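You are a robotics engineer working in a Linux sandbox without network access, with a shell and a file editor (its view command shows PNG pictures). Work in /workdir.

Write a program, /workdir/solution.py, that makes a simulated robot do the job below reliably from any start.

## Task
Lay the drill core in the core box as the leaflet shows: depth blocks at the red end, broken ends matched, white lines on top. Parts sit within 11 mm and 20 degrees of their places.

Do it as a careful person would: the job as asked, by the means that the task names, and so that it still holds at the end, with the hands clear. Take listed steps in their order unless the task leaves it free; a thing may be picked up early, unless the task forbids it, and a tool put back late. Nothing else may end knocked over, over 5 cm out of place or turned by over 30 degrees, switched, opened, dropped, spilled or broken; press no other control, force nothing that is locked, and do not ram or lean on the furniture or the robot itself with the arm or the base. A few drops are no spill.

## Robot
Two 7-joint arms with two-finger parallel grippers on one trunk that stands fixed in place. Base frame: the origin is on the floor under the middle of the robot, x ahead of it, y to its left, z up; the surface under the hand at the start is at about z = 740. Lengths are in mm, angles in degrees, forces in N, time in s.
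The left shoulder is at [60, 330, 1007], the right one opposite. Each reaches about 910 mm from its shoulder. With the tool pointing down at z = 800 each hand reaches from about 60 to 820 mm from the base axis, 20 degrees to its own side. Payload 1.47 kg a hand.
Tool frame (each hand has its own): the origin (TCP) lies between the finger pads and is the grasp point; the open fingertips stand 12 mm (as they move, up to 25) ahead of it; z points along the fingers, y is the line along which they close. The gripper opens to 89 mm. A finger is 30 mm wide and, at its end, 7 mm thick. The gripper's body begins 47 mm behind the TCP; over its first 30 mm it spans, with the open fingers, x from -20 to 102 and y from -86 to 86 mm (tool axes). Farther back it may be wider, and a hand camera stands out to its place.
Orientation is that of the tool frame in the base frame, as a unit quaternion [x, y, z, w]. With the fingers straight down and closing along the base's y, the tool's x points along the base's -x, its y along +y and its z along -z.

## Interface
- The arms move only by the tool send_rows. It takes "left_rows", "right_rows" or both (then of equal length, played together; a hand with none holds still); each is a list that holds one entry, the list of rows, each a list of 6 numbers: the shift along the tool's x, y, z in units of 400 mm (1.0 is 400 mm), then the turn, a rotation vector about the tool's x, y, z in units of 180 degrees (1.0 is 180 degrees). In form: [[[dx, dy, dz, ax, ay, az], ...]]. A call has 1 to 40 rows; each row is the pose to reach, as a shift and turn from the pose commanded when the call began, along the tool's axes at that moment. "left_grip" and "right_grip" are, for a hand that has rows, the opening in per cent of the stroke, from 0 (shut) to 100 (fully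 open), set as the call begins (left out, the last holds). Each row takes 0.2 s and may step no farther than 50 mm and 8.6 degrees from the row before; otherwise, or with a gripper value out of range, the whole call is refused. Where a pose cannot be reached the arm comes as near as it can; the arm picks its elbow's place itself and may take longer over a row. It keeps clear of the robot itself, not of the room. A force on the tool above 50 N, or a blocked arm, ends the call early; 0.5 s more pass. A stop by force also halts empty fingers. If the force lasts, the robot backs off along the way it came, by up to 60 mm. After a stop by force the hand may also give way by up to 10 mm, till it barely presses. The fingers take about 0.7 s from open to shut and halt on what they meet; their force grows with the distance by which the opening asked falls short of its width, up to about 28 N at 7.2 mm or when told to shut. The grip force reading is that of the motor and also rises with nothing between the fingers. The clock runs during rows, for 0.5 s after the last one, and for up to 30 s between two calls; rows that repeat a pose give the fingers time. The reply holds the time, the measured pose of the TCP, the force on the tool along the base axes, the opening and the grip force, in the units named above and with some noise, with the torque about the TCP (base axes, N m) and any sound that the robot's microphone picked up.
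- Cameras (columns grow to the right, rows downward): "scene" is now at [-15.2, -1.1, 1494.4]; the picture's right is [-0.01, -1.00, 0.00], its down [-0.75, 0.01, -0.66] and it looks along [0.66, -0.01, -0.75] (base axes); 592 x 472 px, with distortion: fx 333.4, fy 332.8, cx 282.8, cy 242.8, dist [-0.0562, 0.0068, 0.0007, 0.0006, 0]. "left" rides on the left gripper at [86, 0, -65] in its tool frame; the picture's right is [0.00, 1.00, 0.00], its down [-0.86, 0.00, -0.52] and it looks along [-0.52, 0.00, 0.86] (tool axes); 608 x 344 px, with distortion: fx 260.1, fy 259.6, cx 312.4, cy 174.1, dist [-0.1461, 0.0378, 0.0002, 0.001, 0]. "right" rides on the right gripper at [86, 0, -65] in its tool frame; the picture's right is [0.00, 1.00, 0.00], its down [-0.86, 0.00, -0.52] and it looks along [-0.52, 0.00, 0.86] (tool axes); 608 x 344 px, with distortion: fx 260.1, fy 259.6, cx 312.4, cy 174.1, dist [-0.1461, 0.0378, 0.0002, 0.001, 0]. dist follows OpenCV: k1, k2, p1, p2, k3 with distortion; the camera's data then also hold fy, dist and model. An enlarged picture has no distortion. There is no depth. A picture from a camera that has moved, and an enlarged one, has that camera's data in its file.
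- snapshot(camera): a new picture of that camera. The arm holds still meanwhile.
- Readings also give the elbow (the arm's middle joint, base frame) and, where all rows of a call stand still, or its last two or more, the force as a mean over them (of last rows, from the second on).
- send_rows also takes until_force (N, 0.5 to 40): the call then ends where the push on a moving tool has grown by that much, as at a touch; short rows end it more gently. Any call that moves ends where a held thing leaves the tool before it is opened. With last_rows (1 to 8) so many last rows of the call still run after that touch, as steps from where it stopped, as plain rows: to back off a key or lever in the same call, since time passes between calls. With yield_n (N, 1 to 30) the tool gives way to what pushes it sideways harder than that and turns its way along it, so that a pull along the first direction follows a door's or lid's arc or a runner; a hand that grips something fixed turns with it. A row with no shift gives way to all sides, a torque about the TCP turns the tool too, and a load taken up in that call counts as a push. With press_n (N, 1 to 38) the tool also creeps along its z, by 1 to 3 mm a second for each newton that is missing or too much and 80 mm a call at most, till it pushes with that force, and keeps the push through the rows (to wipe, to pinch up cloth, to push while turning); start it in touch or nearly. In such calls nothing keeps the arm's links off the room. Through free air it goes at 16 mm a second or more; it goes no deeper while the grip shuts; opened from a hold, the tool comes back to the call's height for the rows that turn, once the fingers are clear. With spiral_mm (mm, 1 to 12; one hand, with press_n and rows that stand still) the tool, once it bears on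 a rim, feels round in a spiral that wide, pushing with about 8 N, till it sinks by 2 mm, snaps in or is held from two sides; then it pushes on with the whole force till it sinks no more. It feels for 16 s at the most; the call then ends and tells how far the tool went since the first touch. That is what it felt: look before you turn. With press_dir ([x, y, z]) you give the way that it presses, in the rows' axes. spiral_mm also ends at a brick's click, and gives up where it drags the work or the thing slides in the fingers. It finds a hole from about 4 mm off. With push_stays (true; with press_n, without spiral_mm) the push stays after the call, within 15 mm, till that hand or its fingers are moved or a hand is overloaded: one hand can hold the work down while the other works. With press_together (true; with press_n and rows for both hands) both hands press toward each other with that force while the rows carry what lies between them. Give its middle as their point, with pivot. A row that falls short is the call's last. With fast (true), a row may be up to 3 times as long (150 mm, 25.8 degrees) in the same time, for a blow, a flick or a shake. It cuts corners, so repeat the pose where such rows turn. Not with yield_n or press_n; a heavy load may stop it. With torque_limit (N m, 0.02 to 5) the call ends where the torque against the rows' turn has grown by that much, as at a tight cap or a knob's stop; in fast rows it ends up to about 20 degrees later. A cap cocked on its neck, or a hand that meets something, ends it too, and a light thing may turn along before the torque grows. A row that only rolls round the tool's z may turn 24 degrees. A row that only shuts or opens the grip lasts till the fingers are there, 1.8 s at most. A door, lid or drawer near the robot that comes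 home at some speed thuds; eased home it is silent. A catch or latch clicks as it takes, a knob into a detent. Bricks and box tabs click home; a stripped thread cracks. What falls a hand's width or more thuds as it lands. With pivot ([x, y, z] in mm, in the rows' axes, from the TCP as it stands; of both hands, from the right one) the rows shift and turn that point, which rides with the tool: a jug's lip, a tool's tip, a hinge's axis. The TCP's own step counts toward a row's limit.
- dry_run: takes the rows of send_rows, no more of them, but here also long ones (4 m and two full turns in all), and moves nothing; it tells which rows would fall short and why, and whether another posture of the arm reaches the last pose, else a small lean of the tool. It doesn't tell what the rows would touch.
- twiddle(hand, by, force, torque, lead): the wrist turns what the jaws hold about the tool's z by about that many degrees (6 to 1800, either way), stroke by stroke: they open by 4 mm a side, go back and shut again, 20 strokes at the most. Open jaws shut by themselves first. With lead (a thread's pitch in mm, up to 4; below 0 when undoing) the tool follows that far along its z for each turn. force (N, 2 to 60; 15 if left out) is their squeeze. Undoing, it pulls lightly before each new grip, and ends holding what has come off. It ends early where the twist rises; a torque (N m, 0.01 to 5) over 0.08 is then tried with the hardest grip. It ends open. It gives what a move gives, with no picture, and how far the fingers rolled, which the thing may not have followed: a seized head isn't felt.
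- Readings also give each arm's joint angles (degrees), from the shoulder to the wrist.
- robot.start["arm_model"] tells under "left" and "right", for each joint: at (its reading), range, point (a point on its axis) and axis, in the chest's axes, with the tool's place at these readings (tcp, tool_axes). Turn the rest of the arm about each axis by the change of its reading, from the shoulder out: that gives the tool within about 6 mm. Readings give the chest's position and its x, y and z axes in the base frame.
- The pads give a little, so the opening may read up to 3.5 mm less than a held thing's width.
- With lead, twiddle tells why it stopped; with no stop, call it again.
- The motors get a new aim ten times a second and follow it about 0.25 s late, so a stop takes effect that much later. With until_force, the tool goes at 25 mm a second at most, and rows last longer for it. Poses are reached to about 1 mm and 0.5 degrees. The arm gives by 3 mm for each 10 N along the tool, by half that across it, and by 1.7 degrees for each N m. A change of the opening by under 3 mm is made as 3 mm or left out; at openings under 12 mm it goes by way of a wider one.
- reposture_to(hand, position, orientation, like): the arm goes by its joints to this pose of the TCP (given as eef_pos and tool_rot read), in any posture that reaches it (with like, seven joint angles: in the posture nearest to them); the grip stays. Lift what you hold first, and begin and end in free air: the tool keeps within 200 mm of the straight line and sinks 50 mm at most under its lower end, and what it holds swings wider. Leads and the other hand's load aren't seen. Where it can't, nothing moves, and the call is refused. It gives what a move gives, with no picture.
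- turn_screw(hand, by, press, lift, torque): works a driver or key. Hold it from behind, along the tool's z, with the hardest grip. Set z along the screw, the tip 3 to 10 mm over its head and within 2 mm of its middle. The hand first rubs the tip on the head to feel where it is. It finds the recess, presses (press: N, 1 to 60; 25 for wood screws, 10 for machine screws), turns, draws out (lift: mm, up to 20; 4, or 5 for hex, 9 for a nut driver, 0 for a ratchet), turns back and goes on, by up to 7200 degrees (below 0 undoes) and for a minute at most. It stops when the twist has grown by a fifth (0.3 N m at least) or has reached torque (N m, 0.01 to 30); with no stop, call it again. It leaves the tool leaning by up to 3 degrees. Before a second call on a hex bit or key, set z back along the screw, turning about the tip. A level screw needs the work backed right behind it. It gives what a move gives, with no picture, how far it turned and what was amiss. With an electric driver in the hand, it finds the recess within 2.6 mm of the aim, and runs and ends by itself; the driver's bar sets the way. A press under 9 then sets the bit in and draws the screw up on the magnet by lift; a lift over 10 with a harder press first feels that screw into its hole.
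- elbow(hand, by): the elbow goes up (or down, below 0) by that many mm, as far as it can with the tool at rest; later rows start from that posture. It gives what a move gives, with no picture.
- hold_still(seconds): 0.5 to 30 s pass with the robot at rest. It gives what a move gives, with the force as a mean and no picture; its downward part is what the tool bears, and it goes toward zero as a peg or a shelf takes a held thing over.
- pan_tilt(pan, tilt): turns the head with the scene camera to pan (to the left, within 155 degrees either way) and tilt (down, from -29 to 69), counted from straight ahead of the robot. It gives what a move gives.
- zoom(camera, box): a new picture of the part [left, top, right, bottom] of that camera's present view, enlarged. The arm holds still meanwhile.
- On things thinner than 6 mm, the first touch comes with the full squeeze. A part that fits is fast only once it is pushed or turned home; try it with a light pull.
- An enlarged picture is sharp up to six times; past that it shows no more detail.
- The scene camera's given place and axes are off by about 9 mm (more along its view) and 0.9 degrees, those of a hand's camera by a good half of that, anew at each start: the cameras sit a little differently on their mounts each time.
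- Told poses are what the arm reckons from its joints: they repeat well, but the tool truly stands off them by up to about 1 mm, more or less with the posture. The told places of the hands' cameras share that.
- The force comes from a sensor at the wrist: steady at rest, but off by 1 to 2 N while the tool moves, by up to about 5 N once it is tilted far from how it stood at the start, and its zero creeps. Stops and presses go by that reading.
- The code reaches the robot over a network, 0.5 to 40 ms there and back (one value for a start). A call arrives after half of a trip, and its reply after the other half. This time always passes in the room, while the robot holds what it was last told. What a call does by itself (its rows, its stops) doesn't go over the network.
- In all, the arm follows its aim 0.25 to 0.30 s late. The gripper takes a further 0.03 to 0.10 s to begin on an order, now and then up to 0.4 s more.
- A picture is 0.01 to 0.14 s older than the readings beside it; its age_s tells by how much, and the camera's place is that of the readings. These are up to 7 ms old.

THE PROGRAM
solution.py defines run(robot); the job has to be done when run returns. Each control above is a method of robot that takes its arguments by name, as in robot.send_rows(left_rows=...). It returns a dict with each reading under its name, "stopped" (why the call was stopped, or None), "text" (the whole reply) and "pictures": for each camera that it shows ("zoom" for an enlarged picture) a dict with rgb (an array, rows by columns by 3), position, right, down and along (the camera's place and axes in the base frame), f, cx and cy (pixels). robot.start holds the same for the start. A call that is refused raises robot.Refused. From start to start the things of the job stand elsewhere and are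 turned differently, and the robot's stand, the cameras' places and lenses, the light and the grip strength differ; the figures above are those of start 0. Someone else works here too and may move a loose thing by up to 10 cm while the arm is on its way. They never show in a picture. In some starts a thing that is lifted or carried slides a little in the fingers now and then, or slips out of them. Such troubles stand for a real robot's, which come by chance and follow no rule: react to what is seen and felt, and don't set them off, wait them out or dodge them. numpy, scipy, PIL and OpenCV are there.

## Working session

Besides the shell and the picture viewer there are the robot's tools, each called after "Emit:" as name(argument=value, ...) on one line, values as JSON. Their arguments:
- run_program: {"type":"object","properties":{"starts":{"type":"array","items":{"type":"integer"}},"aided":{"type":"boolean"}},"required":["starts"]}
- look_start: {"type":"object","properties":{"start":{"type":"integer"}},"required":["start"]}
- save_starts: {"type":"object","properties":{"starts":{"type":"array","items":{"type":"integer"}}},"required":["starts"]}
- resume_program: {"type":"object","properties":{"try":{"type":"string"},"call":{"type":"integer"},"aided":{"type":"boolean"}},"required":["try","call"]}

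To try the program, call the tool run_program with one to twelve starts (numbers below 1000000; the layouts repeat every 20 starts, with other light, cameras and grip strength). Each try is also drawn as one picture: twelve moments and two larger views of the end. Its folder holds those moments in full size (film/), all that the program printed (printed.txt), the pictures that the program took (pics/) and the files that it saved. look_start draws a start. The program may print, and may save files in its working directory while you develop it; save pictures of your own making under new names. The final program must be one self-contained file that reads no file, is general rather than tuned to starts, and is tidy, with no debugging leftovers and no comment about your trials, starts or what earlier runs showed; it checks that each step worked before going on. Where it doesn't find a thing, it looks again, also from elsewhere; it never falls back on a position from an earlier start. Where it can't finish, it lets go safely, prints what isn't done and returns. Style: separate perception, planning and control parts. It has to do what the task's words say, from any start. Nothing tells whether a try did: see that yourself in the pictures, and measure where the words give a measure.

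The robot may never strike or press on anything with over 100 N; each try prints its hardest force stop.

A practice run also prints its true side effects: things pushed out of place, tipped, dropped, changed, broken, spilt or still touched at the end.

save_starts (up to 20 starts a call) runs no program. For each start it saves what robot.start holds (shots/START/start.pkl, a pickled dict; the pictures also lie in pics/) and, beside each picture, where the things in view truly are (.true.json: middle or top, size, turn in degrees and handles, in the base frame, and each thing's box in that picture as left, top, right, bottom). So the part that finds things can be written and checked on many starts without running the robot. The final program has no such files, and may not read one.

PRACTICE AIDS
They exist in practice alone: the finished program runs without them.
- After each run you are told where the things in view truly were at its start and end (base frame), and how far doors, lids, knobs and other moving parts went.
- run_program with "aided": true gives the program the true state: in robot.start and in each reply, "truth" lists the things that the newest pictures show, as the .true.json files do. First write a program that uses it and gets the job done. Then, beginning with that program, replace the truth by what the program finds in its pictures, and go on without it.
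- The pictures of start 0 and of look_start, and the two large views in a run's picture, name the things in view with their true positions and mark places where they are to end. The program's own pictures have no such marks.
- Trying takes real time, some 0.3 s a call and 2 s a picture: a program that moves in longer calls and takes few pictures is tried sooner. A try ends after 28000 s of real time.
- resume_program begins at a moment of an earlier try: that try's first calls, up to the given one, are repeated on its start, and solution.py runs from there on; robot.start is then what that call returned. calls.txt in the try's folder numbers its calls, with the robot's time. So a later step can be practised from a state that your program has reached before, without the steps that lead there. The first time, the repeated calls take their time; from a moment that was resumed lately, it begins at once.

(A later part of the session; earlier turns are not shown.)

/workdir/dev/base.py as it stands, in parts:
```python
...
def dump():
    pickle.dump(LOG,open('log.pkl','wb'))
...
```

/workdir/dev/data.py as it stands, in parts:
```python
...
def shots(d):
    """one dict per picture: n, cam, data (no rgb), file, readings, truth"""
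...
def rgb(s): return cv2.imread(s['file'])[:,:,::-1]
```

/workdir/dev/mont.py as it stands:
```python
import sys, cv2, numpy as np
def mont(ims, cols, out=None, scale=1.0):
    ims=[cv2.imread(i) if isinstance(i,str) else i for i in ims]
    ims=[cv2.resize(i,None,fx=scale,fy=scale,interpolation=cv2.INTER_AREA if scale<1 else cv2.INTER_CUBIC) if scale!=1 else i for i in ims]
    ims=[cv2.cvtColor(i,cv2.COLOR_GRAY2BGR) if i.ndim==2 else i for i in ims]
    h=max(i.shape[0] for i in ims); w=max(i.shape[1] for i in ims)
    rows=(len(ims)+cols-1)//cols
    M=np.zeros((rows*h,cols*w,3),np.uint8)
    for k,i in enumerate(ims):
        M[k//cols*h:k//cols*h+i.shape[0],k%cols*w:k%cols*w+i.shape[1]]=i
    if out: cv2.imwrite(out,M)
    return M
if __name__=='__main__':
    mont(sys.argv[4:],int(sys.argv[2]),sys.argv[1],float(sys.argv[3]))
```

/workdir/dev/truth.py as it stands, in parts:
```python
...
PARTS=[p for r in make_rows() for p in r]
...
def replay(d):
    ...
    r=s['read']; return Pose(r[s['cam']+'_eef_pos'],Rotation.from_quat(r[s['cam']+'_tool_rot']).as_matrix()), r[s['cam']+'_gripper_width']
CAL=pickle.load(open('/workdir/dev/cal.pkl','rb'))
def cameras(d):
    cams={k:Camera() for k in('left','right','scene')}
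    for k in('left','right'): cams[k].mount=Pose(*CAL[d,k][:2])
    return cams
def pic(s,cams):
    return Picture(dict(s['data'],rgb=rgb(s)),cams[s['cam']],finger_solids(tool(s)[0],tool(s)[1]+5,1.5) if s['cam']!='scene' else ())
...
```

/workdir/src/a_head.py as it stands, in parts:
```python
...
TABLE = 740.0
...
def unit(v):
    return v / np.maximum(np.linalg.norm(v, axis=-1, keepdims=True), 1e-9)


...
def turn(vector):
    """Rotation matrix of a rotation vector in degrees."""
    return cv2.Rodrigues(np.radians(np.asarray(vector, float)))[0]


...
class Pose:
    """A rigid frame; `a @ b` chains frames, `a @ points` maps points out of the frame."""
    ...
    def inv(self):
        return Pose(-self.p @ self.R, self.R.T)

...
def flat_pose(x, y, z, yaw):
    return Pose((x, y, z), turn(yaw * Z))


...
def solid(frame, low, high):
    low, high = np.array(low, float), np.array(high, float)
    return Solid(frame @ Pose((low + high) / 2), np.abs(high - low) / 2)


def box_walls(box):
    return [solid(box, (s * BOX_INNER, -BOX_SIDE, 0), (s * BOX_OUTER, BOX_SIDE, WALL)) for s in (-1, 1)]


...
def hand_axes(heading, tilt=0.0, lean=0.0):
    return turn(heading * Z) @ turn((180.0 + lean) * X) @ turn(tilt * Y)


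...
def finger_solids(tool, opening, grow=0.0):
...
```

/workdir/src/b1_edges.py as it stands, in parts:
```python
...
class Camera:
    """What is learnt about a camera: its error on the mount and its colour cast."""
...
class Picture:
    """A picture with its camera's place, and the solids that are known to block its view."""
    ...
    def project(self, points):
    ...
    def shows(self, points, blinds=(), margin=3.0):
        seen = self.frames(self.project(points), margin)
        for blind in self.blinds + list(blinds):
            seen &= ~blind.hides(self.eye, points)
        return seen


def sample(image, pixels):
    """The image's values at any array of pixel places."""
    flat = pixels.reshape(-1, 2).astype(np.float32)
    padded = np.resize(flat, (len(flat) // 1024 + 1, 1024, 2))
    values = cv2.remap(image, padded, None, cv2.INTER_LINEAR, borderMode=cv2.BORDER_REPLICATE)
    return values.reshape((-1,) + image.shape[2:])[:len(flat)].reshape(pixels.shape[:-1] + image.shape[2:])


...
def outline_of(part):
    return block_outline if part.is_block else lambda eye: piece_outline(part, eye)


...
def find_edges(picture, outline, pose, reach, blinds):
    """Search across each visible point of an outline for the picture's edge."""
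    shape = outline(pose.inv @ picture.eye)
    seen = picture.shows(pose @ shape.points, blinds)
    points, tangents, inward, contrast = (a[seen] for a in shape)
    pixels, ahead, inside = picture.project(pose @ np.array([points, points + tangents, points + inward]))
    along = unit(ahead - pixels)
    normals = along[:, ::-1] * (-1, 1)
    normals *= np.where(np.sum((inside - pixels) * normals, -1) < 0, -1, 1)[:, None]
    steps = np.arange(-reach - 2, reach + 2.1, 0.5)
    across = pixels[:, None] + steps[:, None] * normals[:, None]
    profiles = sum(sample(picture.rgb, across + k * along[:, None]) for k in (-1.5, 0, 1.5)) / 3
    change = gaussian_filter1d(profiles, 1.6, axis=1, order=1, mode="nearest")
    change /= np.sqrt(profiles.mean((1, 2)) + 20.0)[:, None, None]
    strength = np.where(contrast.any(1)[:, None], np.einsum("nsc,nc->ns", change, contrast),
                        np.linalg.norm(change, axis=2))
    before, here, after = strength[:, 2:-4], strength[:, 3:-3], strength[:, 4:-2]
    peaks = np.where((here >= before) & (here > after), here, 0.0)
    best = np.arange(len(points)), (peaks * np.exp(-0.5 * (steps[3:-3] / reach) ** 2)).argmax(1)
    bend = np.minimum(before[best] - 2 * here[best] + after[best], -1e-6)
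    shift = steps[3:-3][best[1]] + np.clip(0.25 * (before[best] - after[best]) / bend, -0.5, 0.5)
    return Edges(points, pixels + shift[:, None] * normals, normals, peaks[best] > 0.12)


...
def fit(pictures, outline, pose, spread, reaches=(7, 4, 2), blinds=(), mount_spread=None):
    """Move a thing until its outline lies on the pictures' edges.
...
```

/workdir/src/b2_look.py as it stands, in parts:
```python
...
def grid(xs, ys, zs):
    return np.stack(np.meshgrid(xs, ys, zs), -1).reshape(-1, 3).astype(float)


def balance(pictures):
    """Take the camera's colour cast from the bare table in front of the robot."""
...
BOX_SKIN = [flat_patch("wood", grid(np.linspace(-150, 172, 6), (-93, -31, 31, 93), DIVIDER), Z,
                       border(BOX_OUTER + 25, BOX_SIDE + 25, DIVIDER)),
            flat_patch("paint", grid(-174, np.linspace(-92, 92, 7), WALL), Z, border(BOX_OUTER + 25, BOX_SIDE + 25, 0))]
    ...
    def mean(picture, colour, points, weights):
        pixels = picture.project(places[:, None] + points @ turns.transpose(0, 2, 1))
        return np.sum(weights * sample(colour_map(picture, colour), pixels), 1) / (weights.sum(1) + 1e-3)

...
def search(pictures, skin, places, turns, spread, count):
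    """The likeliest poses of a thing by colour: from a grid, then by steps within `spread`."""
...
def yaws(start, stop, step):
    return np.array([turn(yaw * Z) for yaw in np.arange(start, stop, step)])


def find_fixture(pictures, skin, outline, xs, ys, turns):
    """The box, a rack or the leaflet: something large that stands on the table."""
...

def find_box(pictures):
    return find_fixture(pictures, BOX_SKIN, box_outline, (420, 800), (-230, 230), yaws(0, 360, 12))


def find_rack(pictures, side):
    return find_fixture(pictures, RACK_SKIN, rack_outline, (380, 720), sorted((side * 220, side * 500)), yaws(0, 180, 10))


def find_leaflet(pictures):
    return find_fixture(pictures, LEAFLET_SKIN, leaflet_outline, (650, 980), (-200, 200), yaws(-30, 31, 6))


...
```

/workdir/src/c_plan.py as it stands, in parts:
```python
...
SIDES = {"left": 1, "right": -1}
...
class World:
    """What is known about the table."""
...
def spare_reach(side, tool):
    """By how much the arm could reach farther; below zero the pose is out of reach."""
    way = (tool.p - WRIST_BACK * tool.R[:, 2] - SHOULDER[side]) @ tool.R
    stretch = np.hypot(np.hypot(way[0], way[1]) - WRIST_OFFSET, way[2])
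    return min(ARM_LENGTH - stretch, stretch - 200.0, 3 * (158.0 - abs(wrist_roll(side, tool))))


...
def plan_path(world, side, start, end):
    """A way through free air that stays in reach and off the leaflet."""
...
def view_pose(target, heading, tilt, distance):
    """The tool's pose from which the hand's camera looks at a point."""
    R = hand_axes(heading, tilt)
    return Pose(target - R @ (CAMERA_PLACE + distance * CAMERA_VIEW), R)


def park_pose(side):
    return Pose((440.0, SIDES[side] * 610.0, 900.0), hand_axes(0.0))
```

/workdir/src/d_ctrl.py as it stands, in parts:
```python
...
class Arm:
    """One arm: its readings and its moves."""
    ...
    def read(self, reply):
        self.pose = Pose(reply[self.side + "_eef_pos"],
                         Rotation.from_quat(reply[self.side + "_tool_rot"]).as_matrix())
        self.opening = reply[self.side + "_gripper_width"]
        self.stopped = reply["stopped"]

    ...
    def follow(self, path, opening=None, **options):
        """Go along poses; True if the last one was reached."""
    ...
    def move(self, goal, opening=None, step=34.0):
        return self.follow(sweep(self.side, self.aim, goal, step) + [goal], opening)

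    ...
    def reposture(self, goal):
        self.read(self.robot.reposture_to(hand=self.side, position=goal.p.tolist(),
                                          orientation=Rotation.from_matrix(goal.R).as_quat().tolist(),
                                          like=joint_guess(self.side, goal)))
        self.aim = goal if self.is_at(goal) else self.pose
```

View /workdir/start0/pics/000_scene.png

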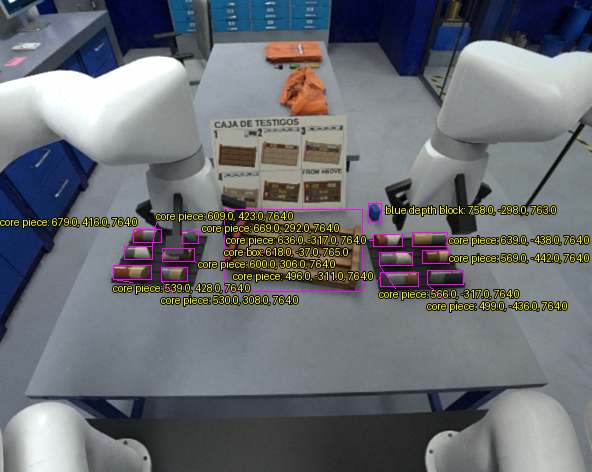

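```bash
cd /workdir && cat > dev/survey_job.py <<'EOF'
def run(robot):
    world = World(); arms = {s: Arm(robot, s) for s in SIDES}; cams = {k: Camera() for k in ("scene", "left", "right")}
    def q(a): return np.round(robot.last[a.side + "_joint angles"]).astype(int).tolist()
    for s, a in arms.items():
        a.reposture(Pose((520, SIDES[s]*420, 980), hand_axes(0))); q0 = q(a); a.move(park_pose(s)); print(s, q0, q(a))
    r = robot.pan_tilt(pan=0, tilt=52)
    wide = Picture(robot.snapshot(camera="scene")["pictures"]["scene"], cams["scene"]); balance([wide])
    world.box = find_box([wide]); world.leaflet = solid(find_leaflet([wide]) @ Pose(R=turn(30*Y)), (0,-212,0), (130,212,304))
    racks = [find_rack([wide], k) for k in (1, -1)]
    def zoom(middle, reach):
        px = wide.project(grid(middle[0] + np.array([-reach, reach]), middle[1] + np.array([-reach, reach]), (TABLE, TABLE + 50)))
        box = np.r_[np.maximum(px.min(0), 0), np.minimum(px.max(0), wide.size)]
        return Picture(robot.zoom(camera="scene", box=box.round().astype(int).tolist())["pictures"]["zoom"], cams["scene"])
    def hand(a):
        return Picture(robot.snapshot(camera=a.side)["pictures"][a.side], cams[a.side], finger_solids(a.pose, a.opening + 5, 1.5))
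    def travel(a, goal, opening=None):
        return a.follow(plan_path(world, a.side, a.aim, goal) + [goal], opening)
    zoom(world.box.p, 190)
    for sg in (1, -1):
        zoom((480, sg*330), 190); zoom((780, sg*330), 190)
    for (s, a), rack in zip(arms.items(), racks):
        sg = SIDES[s]
        for heading, tilt, off, d in ((90,0,0,250),(0,20,0,270),(-90,31,60,270),(-90,0,140,220)):
            travel(a, view_pose(world.box.p + [-20, sg*off, 25], sg*heading, tilt, d)); hand(a); print(q(a), end=" ")
        for x, y in ((700, sg*345), (rack.p[0], rack.p[1] + sg*25)):
            goal = view_pose(np.array([x, y, 765]), -sg*90, 20, 280)
            travel(a, goal); hand(a); print(q(a), spare_reach(s, goal))
        travel(a, park_pose(s)); print("park", q(a))
    print("END")
EOF
cat src/a_head.py src/b1_edges.py src/b2_look.py src/c_plan.py src/d_ctrl.py dev/survey_job.py dev/logger.py > solution.py; python -c "import solution"
```

```text
(no output)
```

Emit:
run_program(starts=[4,8,9,11,14], aided=true)

```text
start 4: the program ran to its end; ended at 59 s after 37 calls; force stops 0; side effects: none; picture: runs/011_start4/film.png
truly, at the start (base frame, mm): core box middle [607.0, 8.0, 765.0], turned -89.0 degrees; yellow depth block middle [719.0, 255.0, 763.0], turned -59.0 degrees; core piece middle [562.0, -433.0, 764.0], turned -99.0 degrees; core piece middle [461.0, 391.0, 764.0], turned 105.0 degrees; core piece middle [652.0, -322.0, 764.0], turned -99.0 degrees; core piece middle [559.0, 297.0, 764.0], turned -75.0 degrees; blue depth block middle [805.0, -235.0, 763.0], turned -76.0 degrees; core piece middle [515.0, -291.0, 764.0], turned 81.0 degrees; core piece middle [492.0, 276.0, 764.0], turned -75.0 degrees; core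 piece middle [632.0, -442.0, 764.0], turned -99.0 degrees; core piece middle [629.0, 307.0, 764.0], turned 105.0 degrees; white depth block middle [819.0, 294.0, 763.0], turned -112.0 degrees; core piece middle [596.0, 427.0, 764.0], turned -75.0 degrees; core piece middle [583.0, -310.0, 764.0], turned -99.0 degrees; core piece middle [528.0, 410.0, 764.0], turned 105.0 degrees; core piece middle [495.0, -414.0, 764.0], turned -99.0 degrees
truly, at the end (base frame, mm): core box middle [607.0, 8.0, 765.0], turned -89.0 degrees; yellow depth block middle [719.0, 255.0, 763.0], turned -59.0 degrees; core piece middle [562.0, -433.0, 764.0], turned -99.0 degrees; core piece middle [461.0, 391.0, 764.0], turned 105.0 degrees; core piece middle [652.0, -322.0, 764.0], turned -99.0 degrees; core piece middle [559.0, 297.0, 764.0], turned -75.0 degrees; blue depth block middle [805.0, -235.0, 763.0], turned -76.0 degrees; core piece middle [515.0, -291.0, 764.0], turned 81.0 degrees; core piece middle [492.0, 276.0, 764.0], turned -75.0 degrees; core piece middle [632.0, -442.0, 764.0], turned -99.0 degrees; core piece middle [629.0, 307.0, 764.0], turned 105.0 degrees; white depth block middle [819.0, 294.0, 763.0], turned -112.0 degrees; core piece middle [596.0, 427.0, 764.0], turned -75.0 degrees; core piece middle [583.0, -310.0, 764.0], turned -99.0 degrees; core piece middle [528.0, 410.0, 764.0], turned 105.0 degrees; core piece middle [495.0, -414.0, 764.0], turned -99.0 degrees
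END

start 8: the program ran to its end; ended at 60 s after 37 calls; force stops 0; side effects: none; picture: runs/011_start8/film.png
truly, at the start (base frame, mm): core box middle [598.0, -5.0, 765.0], turned -91.0 degrees; yellow depth block middle [796.0, 294.0, 763.0], turned -115.0 degrees; core piece middle [518.0, -425.0, 764.0], turned -122.0 degrees; core piece middle [403.0, 377.0, 764.0], turned 114.0 degrees; core piece middle [643.0, -356.0, 764.0], turned -122.0 degrees; core piece middle [514.0, 299.0, 764.0], turned -66.0 degrees; blue depth block middle [759.0, -287.0, 763.0], turned -100.0 degrees; core piece middle [529.0, -276.0, 764.0], turned 58.0 degrees; core piece middle [452.0, 268.0, 764.0], turned -66.0 degrees; core piece middle [579.0, -460.0, 764.0], turned -122.0 degrees; core piece middle [582.0, 320.0, 764.0], turned 114.0 degrees; white depth block middle [876.0, 331.0, 763.0], turned -54.0 degrees; core piece middle [531.0, 433.0, 764.0], turned -66.0 degrees; core piece middle [584.0, -319.0, 764.0], turned -122.0 degrees; core piece middle [466.0, 406.0, 764.0], turned 114.0 degrees; core piece middle [463.0, -381.0, 764.0], turned -122.0 degrees
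truly, at the end (base frame, mm): core box middle [598.0, -5.0, 765.0], turned -91.0 degrees; yellow depth block middle [796.0, 294.0, 763.0], turned -115.0 degrees; core piece middle [518.0, -425.0, 764.0], turned -122.0 degrees; core piece middle [403.0, 377.0, 764.0], turned 114.0 degrees; core piece middle [643.0, -356.0, 764.0], turned -122.0 degrees; core piece middle [514.0, 299.0, 764.0], turned -66.0 degrees; blue depth block middle [759.0, -287.0, 763.0], turned -100.0 degrees; core piece middle [529.0, -276.0, 764.0], turned 58.0 degrees; core piece middle [452.0, 268.0, 764.0], turned -66.0 degrees; core piece middle [579.0, -460.0, 764.0], turned -122.0 degrees; core piece middle [582.0, 320.0, 764.0], turned 114.0 degrees; white depth block middle [876.0, 331.0, 763.0], turned -54.0 degrees; core piece middle [531.0, 433.0, 764.0], turned -66.0 degrees; core piece middle [584.0, -319.0, 764.0], turned -122.0 degrees; core piece middle [466.0, 406.0, 764.0], turned 114.0 degrees; core piece middle [463.0, -381.0, 764.0], turned -122.0 degrees
END

start 9: the program ran to its end; ended at 60 s after 37 calls; force stops 0; side effects: none; picture: runs/011_start9/film.png
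truly, at the start (base frame, mm): core box middle [629.0, -5.0, 765.0], turned -100.0 degrees; yellow depth block middle [828.0, 270.0, 763.0], turned -71.0 degrees; core piece middle [564.0, -417.0, 764.0], turned -89.0 degrees; core piece middle [467.0, 410.0, 764.0], turned 110.0 degrees; core piece middle [632.0, -291.0, 764.0], turned -89.0 degrees; core piece middle [573.0, 325.0, 764.0], turned -70.0 degrees; blue depth block middle [717.0, -252.0, 763.0], turned -63.0 degrees; core piece middle [492.0, -285.0, 764.0], turned 91.0 degrees; core piece middle [508.0, 298.0, 764.0], turned -70.0 degrees; core piece middle [634.0, -413.0, 764.0], turned -89.0 degrees; core piece middle [642.0, 341.0, 764.0], turned 110.0 degrees; white depth block middle [750.0, 326.0, 763.0], turned -60.0 degrees; core piece middle [598.0, 458.0, 764.0], turned -70.0 degrees; core piece middle [562.0, -292.0, 764.0], turned -89.0 degrees; core piece middle [532.0, 435.0, 764.0], turned 110.0 degrees; core piece middle [494.0, -410.0, 764.0], turned -89.0 degrees
truly, at the end (base frame, mm): core box middle [629.0, -5.0, 765.0], turned -100.0 degrees; yellow depth block middle [828.0, 270.0, 763.0], turned -71.0 degrees; core piece middle [564.0, -417.0, 764.0], turned -89.0 degrees; core piece middle [467.0, 410.0, 764.0], turned 110.0 degrees; core piece middle [632.0, -291.0, 764.0], turned -89.0 degrees; core piece middle [573.0, 325.0, 764.0], turned -70.0 degrees; blue depth block middle [717.0, -252.0, 763.0], turned -63.0 degrees; core piece middle [492.0, -285.0, 764.0], turned 91.0 degrees; core piece middle [508.0, 298.0, 764.0], turned -70.0 degrees; core piece middle [634.0, -413.0, 764.0], turned -89.0 degrees; core piece middle [642.0, 341.0, 764.0], turned 110.0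 degrees; white depth block middle [750.0, 326.0, 763.0], turned -60.0 degrees; core piece middle [598.0, 458.0, 764.0], turned -70.0 degrees; core piece middle [562.0, -292.0, 764.0], turned -89.0 degrees; core piece middle [532.0, 435.0, 764.0], turned 110.0 degrees; core piece middle [494.0, -410.0, 764.0], turned -89.0 degrees
END

start 11: the program ran to its end; ended at 61 s after 37 calls; force stops 0; side effects: none; picture: runs/011_start11/film.png
truly, at the start (base frame, mm): core box middle [620.0, 0.0, 765.0], turned -90.0 degrees; yellow depth block middle [813.0, 278.0, 763.0], turned -75.0 degrees; core piece middle [562.0, -404.0, 764.0], turned -79.0 degrees; core piece middle [423.0, 378.0, 764.0], turned 113.0 degrees; core piece middle [607.0, -269.0, 764.0], turned -79.0 degrees; core piece middle [534.0, 298.0, 764.0], turned -67.0 degrees; blue depth block middle [873.0, -249.0, 763.0], turned -90.0 degrees; core piece middle [468.0, -287.0, 764.0], turned 101.0 degrees; core piece middle [470.0, 268.0, 764.0], turned -67.0 degrees; core piece middle [630.0, -389.0, 764.0], turned -79.0 degrees; core piece middle [601.0, 318.0, 764.0], turned 113.0 degrees; white depth block middle [685.0, 270.0, 763.0], turned -105.0 degrees; core piece middle [553.0, 432.0, 764.0], turned -67.0 degrees; core piece middle [538.0, -282.0, 764.0], turned -79.0 degrees; core piece middle [488.0, 406.0, 764.0], turned 113.0 degrees; core piece middle [492.0, -410.0, 764.0], turned -79.0 degrees
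truly, at the end (base frame, mm): core box middle [620.0, 0.0, 765.0], turned -90.0 degrees; yellow depth block middle [813.0, 278.0, 763.0], turned -75.0 degrees; core piece middle [562.0, -404.0, 764.0], turned -79.0 degrees; core piece middle [423.0, 378.0, 764.0], turned 113.0 degrees; core piece middle [607.0, -269.0, 764.0], turned -79.0 degrees; core piece middle [534.0, 298.0, 764.0], turned -67.0 degrees; blue depth block middle [873.0, -249.0, 763.0], turned -90.0 degrees; core piece middle [468.0, -287.0, 764.0], turned 101.0 degrees; core piece middle [470.0, 268.0, 764.0], turned -67.0 degrees; core piece middle [630.0, -389.0, 764.0], turned -79.0 degrees; core piece middle [601.0, 318.0, 764.0], turned 113.0 degrees; white depth block middle [685.0, 270.0, 763.0], turned -105.0 degrees; core piece middle [553.0, 432.0, 764.0], turned -67.0 degrees; core piece middle [538.0, -282.0, 764.0], turned -79.0 degrees; core piece middle [488.0, 406.0, 764.0], turned 113.0 degrees; core piece middle [492.0, -410.0, 764.0], turned -79.0 degrees
END

start 14: the program ran to its end; ended at 59 s after 37 calls; force stops 0; side effects: none; picture: runs/011_start14/film.png
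truly, at the start (base frame, mm): core box middle [635.0, 2.0, 765.0], turned -88.0 degrees; yellow depth block middle [831.0, 268.0, 763.0], turned -76.0 degrees; core piece middle [507.0, -418.0, 764.0], turned -102.0 degrees; core piece middle [544.0, 423.0, 764.0], turned 85.0 degrees; core piece middle [602.0, -311.0, 764.0], turned -102.0 degrees; core piece middle [605.0, 302.0, 764.0], turned -95.0 degrees; blue depth block middle [843.0, -230.0, 763.0], turned -108.0 degrees; core piece middle [467.0, -273.0, 764.0], turned 78.0 degrees; core piece middle [535.0, 304.0, 764.0], turned -95.0 degrees; core piece middle [576.0, -430.0, 764.0], turned -102.0 degrees; core piece middle [674.0, 287.0, 764.0], turned 85.0 degrees; white depth block middle [852.0, 332.0, 763.0], turned -71.0 degrees; core piece middle [684.0, 411.0, 764.0], turned -95.0 degrees; core piece middle [534.0, -295.0, 764.0], turned -102.0 degrees; core piece middle [614.0, 418.0, 764.0], turned 85.0 degrees; core piece middle [440.0, -394.0, 764.0], turned -102.0 degrees
truly, at the end (base frame, mm): core box middle [635.0, 2.0, 765.0], turned -88.0 degrees; yellow depth block middle [831.0, 268.0, 763.0], turned -76.0 degrees; core piece middle [507.0, -418.0, 764.0], turned -102.0 degrees; core piece middle [544.0, 423.0, 764.0], turned 85.0 degrees; core piece middle [602.0, -311.0, 764.0], turned -102.0 degrees; core piece middle [605.0, 302.0, 764.0], turned -95.0 degrees; blue depth block middle [843.0, -230.0, 763.0], turned -108.0 degrees; core piece middle [467.0, -273.0, 764.0], turned 78.0 degrees; core piece middle [535.0, 304.0, 764.0], turned -95.0 degrees; core piece middle [576.0, -430.0, 764.0], turned -102.0 degrees; core piece middle [674.0, 287.0, 764.0], turned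 85.0 degrees; white depth block middle [852.0, 332.0, 763.0], turned -71.0 degrees; core piece middle [684.0, 411.0, 764.0], turned -95.0 degrees; core piece middle [534.0, -295.0, 764.0], turned -102.0 degrees; core piece middle [614.0, 418.0, 764.0], turned 85.0 degrees; core piece middle [440.0, -394.0, 764.0], turned -102.0 degrees
END
```

```bash
cd /workdir && cat runs/011_start14/out.txt; ls runs/011_start14/pics/*.png | tr '\n' ' '; python - <<'EOF'
import sys; sys.path.insert(0,'dev')
from data import *
S=shots('runs/011_start14')
print([(s['n'],s['cam'],rgb(s).shape,round(s['data']['f'])) for s in S])
mont([S[k]['file'] for k in (2,3,5,10,11,16)],3,'v/a.png',0.8)
EOF
```

```text
left [-7, 0, -4, 115, 0, 65, -11] [-20, 5, -17, 122, 2, 53, -38]
right [-10, 0, -2, 115, 0, 65, -11] [-22, 5, -14, 123, 2, 52, -38]
[24, 33, 5, 80, -3, 67, 120] [22, 24, 15, 95, -25, 47, 50] [-30, 32, 54, 101, 5, 49, -76] [-6, 34, 36, 91, -22, 62, -54] [-33, 44, 40, 68, -7, 76, -90] 38.97583219116302
[-51, 22, 46, 101, 5, 66, -100] 132.44321969983093
park [-62, 6, 26, 122, -3, 53, -34]
[18, 32, 12, 83, -7, 66, 121] [12, 24, 24, 98, -29, 47, 51] [-38, 37, 62, 102, -3, 50, -73] [-14, 35, 44, 92, -26, 63, -54] [-37, 46, 47, 68, -12, 77, -87] 38.975832191163136
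[-79, 8, 64, 117, 14, 65, -110] 150.6213986343427
park [-92, 9, 57, 123, -9, 53, -30]
END
runs/011_start14/pics/000_left.png runs/011_start14/pics/000_right.png runs/011_start14/pics/000_scene.png runs/011_start14/pics/008_scene.png runs/011_start14/pics/009_zoom.png runs/011_start14/pics/010_zoom.png runs/011_start14/pics/011_zoom.png runs/011_start14/pics/012_zoom.png runs/011_start14/pics/013_zoom.png runs/011_start14/pics/016_left.png runs/011_start14/pics/018_left.png runs/011_start14/pics/021_left.png runs/011_start14/pics/023_left.png runs/011_start14/pics/025_left.png runs/011_start14/pics/028_left.png runs/011_start14/pics/032_right.png runs/011_start14/pics/034_right.png runs/011_start14/pics/037_right.png runs/011_start14/pics/039_right.png runs/011_start14/pics/041_right.png runs/011_start14/pics/044_right.png [(6, 'scene', (472, 592, 3), 279), (7, 'scene', (476, 592, 3), 1291), (8, 'scene', (476, 592, 3), 1051), (9, 'scene', (476, 592, 3), 1323), (10, 'scene', (476, 592, 3), 1055), (11, 'scene', (476, 592, 3), 1327), (13, 'left', (344, 608, 3), 260), (15, 'left', (344, 608, 3), 260), (17, 'left', (344, 608, 3), 260), (19, 'left', (344, 608, 3), 260), (21, 'left', (344, 608, 3), 260), (23, 'left', (344, 608, 3), 260), (26, 'right', (344, 608, 3), 260), (28, 'right', (344, 608, 3), 260), (30, 'right', (344, 608, 3), 260), (32, 'right', (344, 608, 3), 260), (34, 'right', (344, 608, 3), 260), (36, 'right', (344, 608, 3), 260)]
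```

View /workdir/v/a.png

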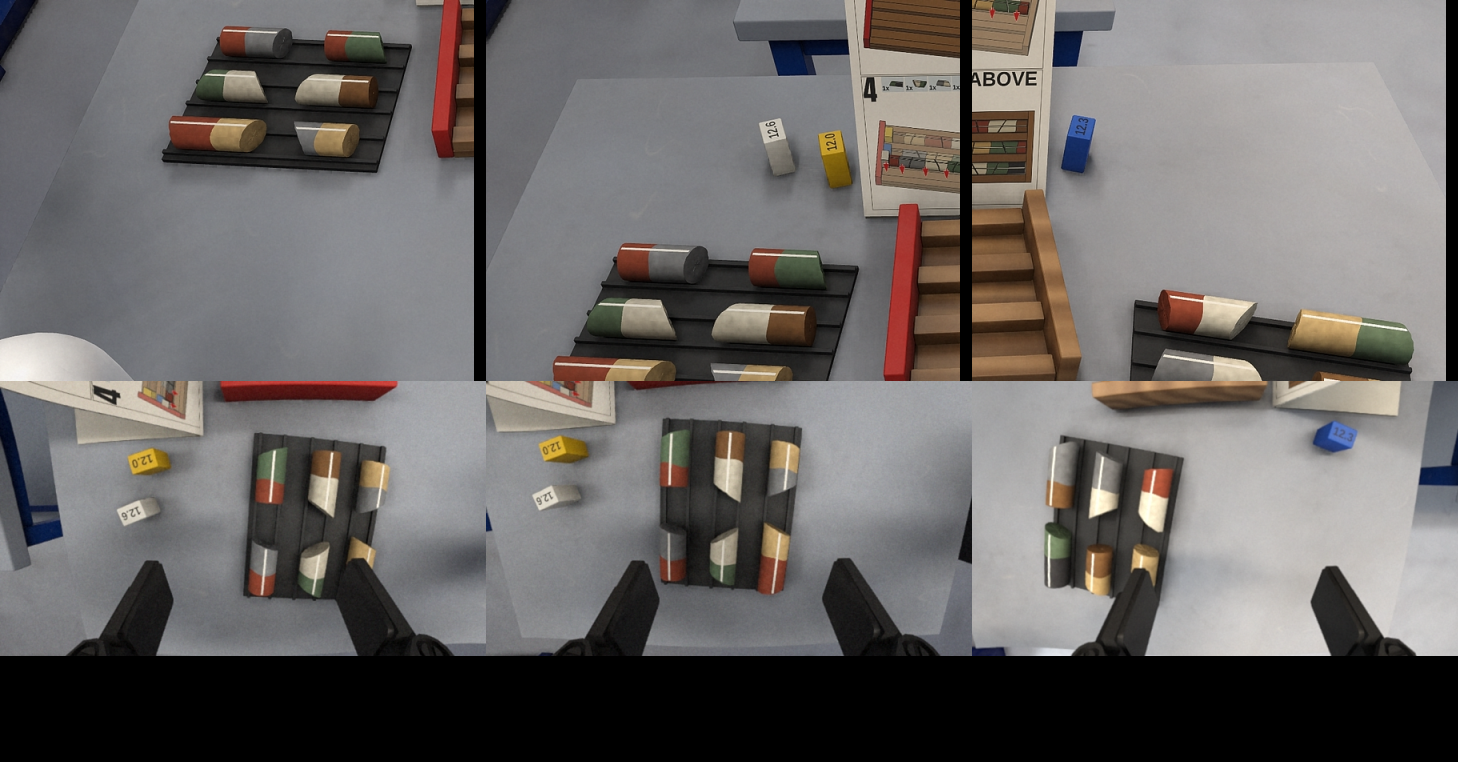

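```bash
cd /workdir && cat > dev/t_cal2.py <<'EOF'
from truth import *
for d in sorted(glob.glob('runs/011_*')):
    S=list(replay(d)); cams={k:Camera() for k in('left','right','scene')}
    wide=pic(S[0],cams); balance([wide]); box0=find_box([wide]); T=S[0]['box']
    out=[d[-7:],(T.inv@box0).p[:2]]
    for side in('left','right'):
        P=[pic(s,cams) for s in S if s['cam']==side][:4]
        f=fit(P, box_outline, box0, (10,10,.7,.1,.1,2), (14,10,7,4,2,2), box_walls(box0), (5,5,10,.8,.8,.8))
        CAL[d,side]=(cams[side].mount.p,cams[side].mount.R); out+=[(T.inv@f.pose).p,round(f.support,2)]
    Z1=pic(S[1],cams)
    g=fit([Z1],box_outline,f.pose,(.1,.1,.1,.01,.01,.01),(30,20,12,7,4,2),box_walls(f.pose),(6,6,10,.9,.9,.9))
    CAL[d,'scene']=(cams['scene'].mount.p,cams['scene'].mount.R)
    print(*out,round(g.support,2),cams['scene'].mount.p)
    E=[]
    for p in PARTS:
        t=S[0]['poses'][p]
        for s in S[2:6]:
            P=pic(s,cams)
            if P.shows(t.p[None],margin=50)[0]:
                r=fit([P],outline_of(p),t,(6,6,.1,8,.5,5),(10,6,3,2)); E.append(np.r_[r.pose.p-t.p,r.support])
    E=np.array(E); print('   scene err',E.mean(0),np.abs(E).max(0))
pickle.dump(CAL,open('/workdir/dev/cal.pkl','wb'))
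EOF
python dev/t_cal2.py
```

```text
start11 [-10.25  -1.  ] [ 0.75 -0.96 -0.14] 0.94 [-0.02 -1.19  0.02] 0.94 0.84 [ 6.62  8.83 -0.16]
   scene err [-1.71 -0.19 -0.    0.87] [4.5  4.17 0.   0.96]
start14 [11.83 -2.77] [ 0.22 -1.52 -0.12] 0.94 [-0.77 -0.18 -0.38] 0.94 0.87 [-4.04 10.92 -5.05]
   scene err [-1.08  1.67 -0.    0.89] [2.37 3.99 0.   0.97]
_start4 [  1.8  -27.24] [ -1.85 -31.18   0.39] 0.33 [ -0.71 -31.1   -0.07] 0.36 0.68 [  1.14  18.86 -25.3 ]
   scene err [ 0.74 -0.87  0.    0.3 ] [12.47  8.13  0.    0.52]
_start8 [  6.96 -13.62] [ 0.65  1.52 -0.17] 0.95 [ 0.01  0.48 -0.52] 0.95 0.9 [  2.76   3.17 -13.77]
   scene err [-0.37 -0.22 -0.    0.87] [2.07 1.86 0.   0.97]
_start9 [-0.05  0.09] [ 0.87  1.48 -0.24] 0.95 [ 0.49  0.79 -0.36] 0.94 0.9 [-4.57  5.15  5.22]
   scene err [-0.97 -0.44 -0.    0.9 ] [3.29 1.93 0.   0.97]
```

```bash
cd /workdir && python - <<'EOF'
import re
s=open('src/b2_look.py').read()
s+='''def calibrate(pictures, box, box_known=False):
    """Correct a camera's mount by the box.  Unless it is known, the box's pose is found as well."""
    balance(pictures)
    camera, seen = pictures[0].camera, find_box(pictures, box.p)
    if seen is None:
        return None
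    if box_known:
        a, b = (unit(pictures[0].told.inv @ pose.p) for pose in (seen, box))
        camera.mount = Pose(R=turn(np.degrees(np.cross(a, b))))
        seen, spread = box, np.full(6, 0.05)
    else:
        spread = (10, 10, 0.7, 0.1, 0.1, 2)
    result = fit(pictures, box_outline, seen, spread, (14, 10, 7, 4, 2, 2), box_walls(seen), (6, 6, 10, 0.8, 0.8, 0.8))
    return result.pose if result.support > 0.6 else None
'''
s=s.replace('''def find_box(pictures):
    return find_fixture(pictures, BOX_SKIN, box_outline, (420, 800), (-230, 230), yaws(0, 360, 12))''','''def find_box(pictures, near=(610, 0), reach=(190, 230)):
    xs, ys = ((near[k] - reach[k], near[k] + reach[k]) for k in (0, 1))
    return find_fixture(pictures, BOX_SKIN, box_outline, xs, ys, yaws(0, 360, 12))''')
s=s.replace("find_box(pictures, box.p)","find_box(pictures, box.p, (60, 60))")
open('src/b2_look.py','w').write(s)
EOF
cat > dev/t_cal2.py <<'EOF'
from truth import *
for d in sorted(glob.glob('runs/011_*')):
    t0=time.time()
    S=list(replay(d)); cams={k:Camera() for k in('left','right','scene')}
    wide=pic(S[0],cams); balance([wide]); box0=find_box([wide]); T=S[0]['box']
    out=[d[-7:],(T.inv@box0).p[:2]]
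    for side in('left','right'):
        P=[pic(s,cams) for s in S if s['cam']==side][:4]
        f=calibrate(P,box0)
        CAL[d,side]=(cams[side].mount.p,cams[side].mount.R); out+=[(T.inv@f).p]
    Z1=pic(S[1],cams); c=cams['scene'].cast
    g=calibrate([Z1],f,True)
    CAL[d,'scene']=(cams['scene'].mount.p,cams['scene'].mount.R)
    print(*out,g is not None,cams['scene'].mount.p,c,cams['scene'].cast,round(time.time()-t0))
    E=[]
    for p in PARTS:
        t=S[0]['poses'][p]
        for s in S[2:6]:
            P=pic(s,cams)
            if P.shows(t.p[None],margin=50)[0]:
                r=fit([P],outline_of(p),t,(6,6,.1,8,.5,5),(10,6,3,2)); E.append(np.r_[r.pose.p-t.p,r.support])
    E=np.array(E); print('   scene err',E.mean(0),np.abs(E).max(0))
pickle.dump(CAL,open('/workdir/dev/cal.pkl','wb'))
EOF
python dev/t_cal2.py
```

```text
start11 [-10.25  -1.  ] [ 0.77 -0.95 -0.16] [-0.01 -1.2   0.03] True [ 5.77  8.58 -0.24] [-0.01 -0.06] [-0.01 -0.06] 2
   scene err [-1.7  -0.3  -0.    0.87] [4.57 3.99 0.   0.96]Traceback (most recent call last):
  File "/workdir/dev/t_cal2.py", line 10, in <module>
    CAL[d,side]=(cams[side].mount.p,cams[side].mount.R); out+=[(T.inv@f).p]
                                                                ~~~~~^~
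  File "src", line 136, in __matmul__
ValueError: matmul: Input operand 0 does not have enough dimensions (has 0, gufunc core with signature (n?,k),(k,m?)->(n?,m?) requires 1)
```

```bash
cd /workdir && cat > dev/t_cal3.py <<'EOF'
from truth import *
for d in sorted(glob.glob('runs/011_*')):
    S=list(replay(d)); cams={k:Camera() for k in('left','right','scene')}
    wide=pic(S[0],cams); balance([wide]); box0=find_box([wide]); T=S[0]['box']
    for side in('left','right'):
        P=[pic(s,cams) for s in S if s['cam']==side][:4]; balance(P)
        G=search(P,BOX_SKIN,grid(box0.p[0]+np.arange(-60,60,18),box0.p[1]+np.arange(-60,60,18),TABLE),yaws(0,360,12),(9,9,0,0,0,4),8)
        print(d[-7:],side,[(round(s,2),(T.inv@p).p[:2].round(),round((T.inv@p).yaw)) for s,p in G[:3]], round(fit(P,box_outline,G[0][1],(10,10,3,.5,.5,3),(10,6,3,2)).support,2))
EOF
python dev/t_cal3.py | sed 's/np.float64//g;s/array//g'
```

```text
start11 left [((0.59), ([13., -2.]), -2), ((0.47), ([  5., -49.]), -7), ((0.45), ([ 7., 15.]), 9)] 0.31
start11 right [((0.41), ([0., 2.]), 1), ((0.36), ([13., 13.]), 6), ((0.36), ([  6., -25.]), -7)] 0.32
start14 left [((0.55), ([-3., -7.]), 1), ((0.4), ([ -4., -58.]), 0), ((0.35), ([ 11., -59.]), -15)] 0.43
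start14 right [((0.42), ([23., -9.]), -1), ((0.35), ([12.,  2.]), 6), ((0.33), ([ 15., -45.]), -12)] 0.22
_start4 left [((0.55), ([ 6., -3.]), 1), ((0.42), ([  5., -59.]), 0), ((0.29), ([24., 19.]), -34)] 0.53
_start4 right [((0.41), ([11., -4.]), 1), ((0.32), ([ 10., -51.]), -4), ((0.3), ([ 14., -19.]), 13)] 0.45
_start8 left [((0.54), ([ 5., -6.]), 2), ((0.42), ([ 7., 18.]), 8), ((0.41), ([  6., -59.]), 1)] 0.28
_start8 right [((0.42), ([11.,  1.]), -1), ((0.34), ([ 12., -17.]), -5), ((0.31), ([ 12., -52.]), 1)] 0.4
_start9 left [((0.62), ([0., 1.]), -2), ((0.56), ([ 1., -9.]), -5), ((0.47), ([11., 27.]), -2)] 0.4
_start9 right [((0.4), ([15., -3.]), 0), ((0.34), ([ 23., -29.]), -13), ((0.24), ([  7., -41.]), -38)] 0.25
```

```bash
cd /workdir && python - <<'EOF'
s=open('src/b2_look.py').read()
s=s[:s.index('def calibrate(')]
s+='''MOUNT_SPREAD = (6, 6, 10, 0.8, 0.8, 0.8)


def calibrate_hand(pictures, guess):
    """Find the box's pose and the hand camera's error together, from views all round the box."""
    balance(pictures)
    for offset in sorted(grid((0, -24, 24), (0, -18, 18, -36, 36), 0), key=np.linalg.norm):
        pictures[0].camera.mount, start = Pose(), guess @ Pose(offset)
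        result = fit(pictures, box_outline, start, (10, 10, 0.7, 0.1, 0.1, 2), (14, 10, 7, 4, 2, 2),
                     box_walls(start), MOUNT_SPREAD)
        if result.support > 0.7:
            return result.pose
    return None


def calibrate_scene(picture, apparent, box):
    """Correct the scene camera so that the box shows where the hands have found it."""
    a, b = (unit(picture.told.inv @ pose.p) for pose in (apparent, box))
    picture.camera.mount = Pose(R=turn(np.degrees(np.cross(a, b))))
    fit([picture], box_outline, box, np.full(6, 0.03), (20, 12, 7, 4, 2), box_walls(box), MOUNT_SPREAD)
'''
s=s.replace('''def find_box(pictures, near=(610, 0), reach=(190, 230)):
    xs, ys = ((near[k] - reach[k], near[k] + reach[k]) for k in (0, 1))
    return find_fixture(pictures, BOX_SKIN, box_outline, xs, ys, yaws(0, 360, 12))''','''def find_box(pictures):
    return find_fixture(pictures, BOX_SKIN, box_outline, (420, 800), (-230, 230), yaws(0, 360, 12))''')
open('src/b2_look.py','w').write(s)
s=open('dev/t_cal2.py').read()
s=s.replace("calibrate(P,box0)","calibrate_hand(P,box0)").replace("g=calibrate([Z1],f,True)","calibrate_scene(Z1,box0,f); g=fit([Z1],box_outline,f,np.full(6,.01),(2,),box_walls(f)).support").replace("g is not None","round(g,2)")
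open('dev/t_cal2.py','w').write(s)
EOF
python dev/t_cal2.py
```

```text
start11 [-10.25  -1.  ] [ 0.76 -0.95 -0.15] [-0.02 -1.19  0.02] 0.84 [ 5.74  8.66 -0.22] [-0.01 -0.06] [-0.01 -0.06] 1
   scene err [-1.71 -0.27 -0.    0.87] [4.48 3.97 0.   0.96]
start14 [11.83 -2.77] [ 0.22 -1.53 -0.11] [-0.76 -0.18 -0.38] 0.86 [-3.1  10.71 -5.11] [-0.01 -0.02] [-0.01 -0.02] 1
   scene err [-1.07  1.77 -0.    0.89] [2.36 4.2  0.   0.96]
_start4 [  1.8  -27.24] [-2.37 -0.54 -0.09] [-0.64  0.3  -0.13] 0.86 [ 2.89  5.87 -4.98] [0.06 0.01] [0.06 0.01] 1
   scene err [-0.39  0.54 -0.    0.89] [2.82 2.07 0.   0.97]
_start8 [  6.96 -13.62] [ 0.65  1.52 -0.18] [ 0.01  0.48 -0.51] 0.9 [  3.19   3.5  -13.72] [0.03 0.02] [0.03 0.02] 1
   scene err [-0.37 -0.17 -0.    0.87] [2.19 1.78 0.   0.98]
_start9 [-0.05  0.09] [ 0.87  1.48 -0.25] [ 0.49  0.79 -0.37] 0.9 [-4.52  5.1   5.22] [-0.03 -0.07] [-0.03 -0.07] 1
   scene err [-0.97 -0.43 -0.    0.9 ] [3.28 1.92 0.   0.97]
```

```bash
cd /workdir && tail -30 src/b2_look.py && cat > dev/t_cand.py <<'EOF'
from truth import *
import sys
def strengths(P,outline,pose,blinds=()):
    shape = outline(pose.inv @ P.eye)
    seen = P.shows(pose @ shape.points, blinds)
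    points, tangents, inward, contrast = (a[seen] for a in shape)
    pixels, ahead, inside = P.project(pose @ np.array([points, points + tangents, points + inward]))
    along = unit(ahead - pixels); normals = along[:, ::-1] * (-1, 1)
    normals *= np.where(np.sum((inside - pixels) * normals, -1) < 0, -1, 1)[:, None]
    steps = np.arange(-4, 4.1, 0.5)
    across = pixels[:, None] + steps[:, None] * normals[:, None]
    profiles = sum(sample(P.rgb, across + k * along[:, None]) for k in (-1.5, 0, 1.5)) / 3
    change = gaussian_filter1d(profiles, 1.6, axis=1, order=1, mode="nearest")
    change /= np.sqrt(profiles.mean((1, 2)) + 20.0)[:, None, None]
    st = np.where(contrast.any(1)[:, None], np.einsum("nsc,nc->ns", change, contrast), np.linalg.norm(change, axis=2))
    return st[:,6:11].max(1)
T={0:[],1:[]};N=[]
rng=np.random.default_rng(0)
for d in sorted(glob.glob('runs/011_*')):
    S=list(replay(d)); cams=cameras(d)
    for side,sg in(('left',1),('right',-1)):
        ss=[s for s in S if s['cam']==side]
        for s in ss[4:6]:
            P=pic(s,cams)
            for p in PARTS:
                t=s['poses'][p]
                if t.p[1]*sg<0: continue
                f=fit([P],outline_of(p),t,(3,3,1,5,.5,3),(4,2))
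                T[int(p.is_block)].append(np.percentile(strengths(P,outline_of(p),f.pose),[10,25,50,75]) if f.count>20 else np.full(4,np.nan))
            for k in range(5):
                st=strengths(P,outline_of(PARTS[1]),flat_pose(rng.uniform(720,800),sg*rng.uniform(400,450),757,rng.uniform(0,180)))
                if len(st)>20: N.append(np.percentile(st,[10,25,50,75,95]))
for k in T: print(k,np.nanmean(T[k],0),np.nanmin(T[k],0))
print(np.mean(N,0),np.max(N,0))
EOF
python dev/t_cand.py
```

```text
                    return result
    best = max(fits, key=merit, default=None)
    return best if best and best.support > 0.5 else None


def upright(pose):
    """The pose rolled about its x until its z points up as far as it can."""
    return pose @ Pose(R=turn(np.degrees(np.arctan2(-pose.R[2, 1], pose.R[2, 2])) * X))


MOUNT_SPREAD = (6, 6, 10, 0.8, 0.8, 0.8)


def calibrate_hand(pictures, guess):
    """Find the box's pose and the hand camera's error together, from views all round the box."""
    balance(pictures)
    for offset in sorted(grid((0, -24, 24), (0, -18, 18, -36, 36), 0), key=np.linalg.norm):
        pictures[0].camera.mount, start = Pose(), guess @ Pose(offset)
        result = fit(pictures, box_outline, start, (10, 10, 0.7, 0.1, 0.1, 2), (14, 10, 7, 4, 2, 2),
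                     box_walls(start), MOUNT_SPREAD)
        if result.support > 0.7:
            return result.pose
    return None


def calibrate_scene(picture, apparent, box):
    """Correct the scene camera so that the box shows where the hands have found it."""
    a, b = (unit(picture.told.inv @ pose.p) for pose in (apparent, box))
    picture.camera.mount = Pose(R=turn(np.degrees(np.cross(a, b))))
    fit([picture], box_outline, box, np.full(6, 0.03), (20, 12, 7, 4, 2), box_walls(box), MOUNT_SPREAD)
0 [0.65 1.05 1.68 2.52] [0.11 0.2  0.35 0.76]
1 [0.68 0.93 1.34 1.8 ] [0.19 0.33 0.45 0.84]
[0.   0.02 0.04 0.06 0.11] [0.03 0.05 0.08 0.13 1.65]
```

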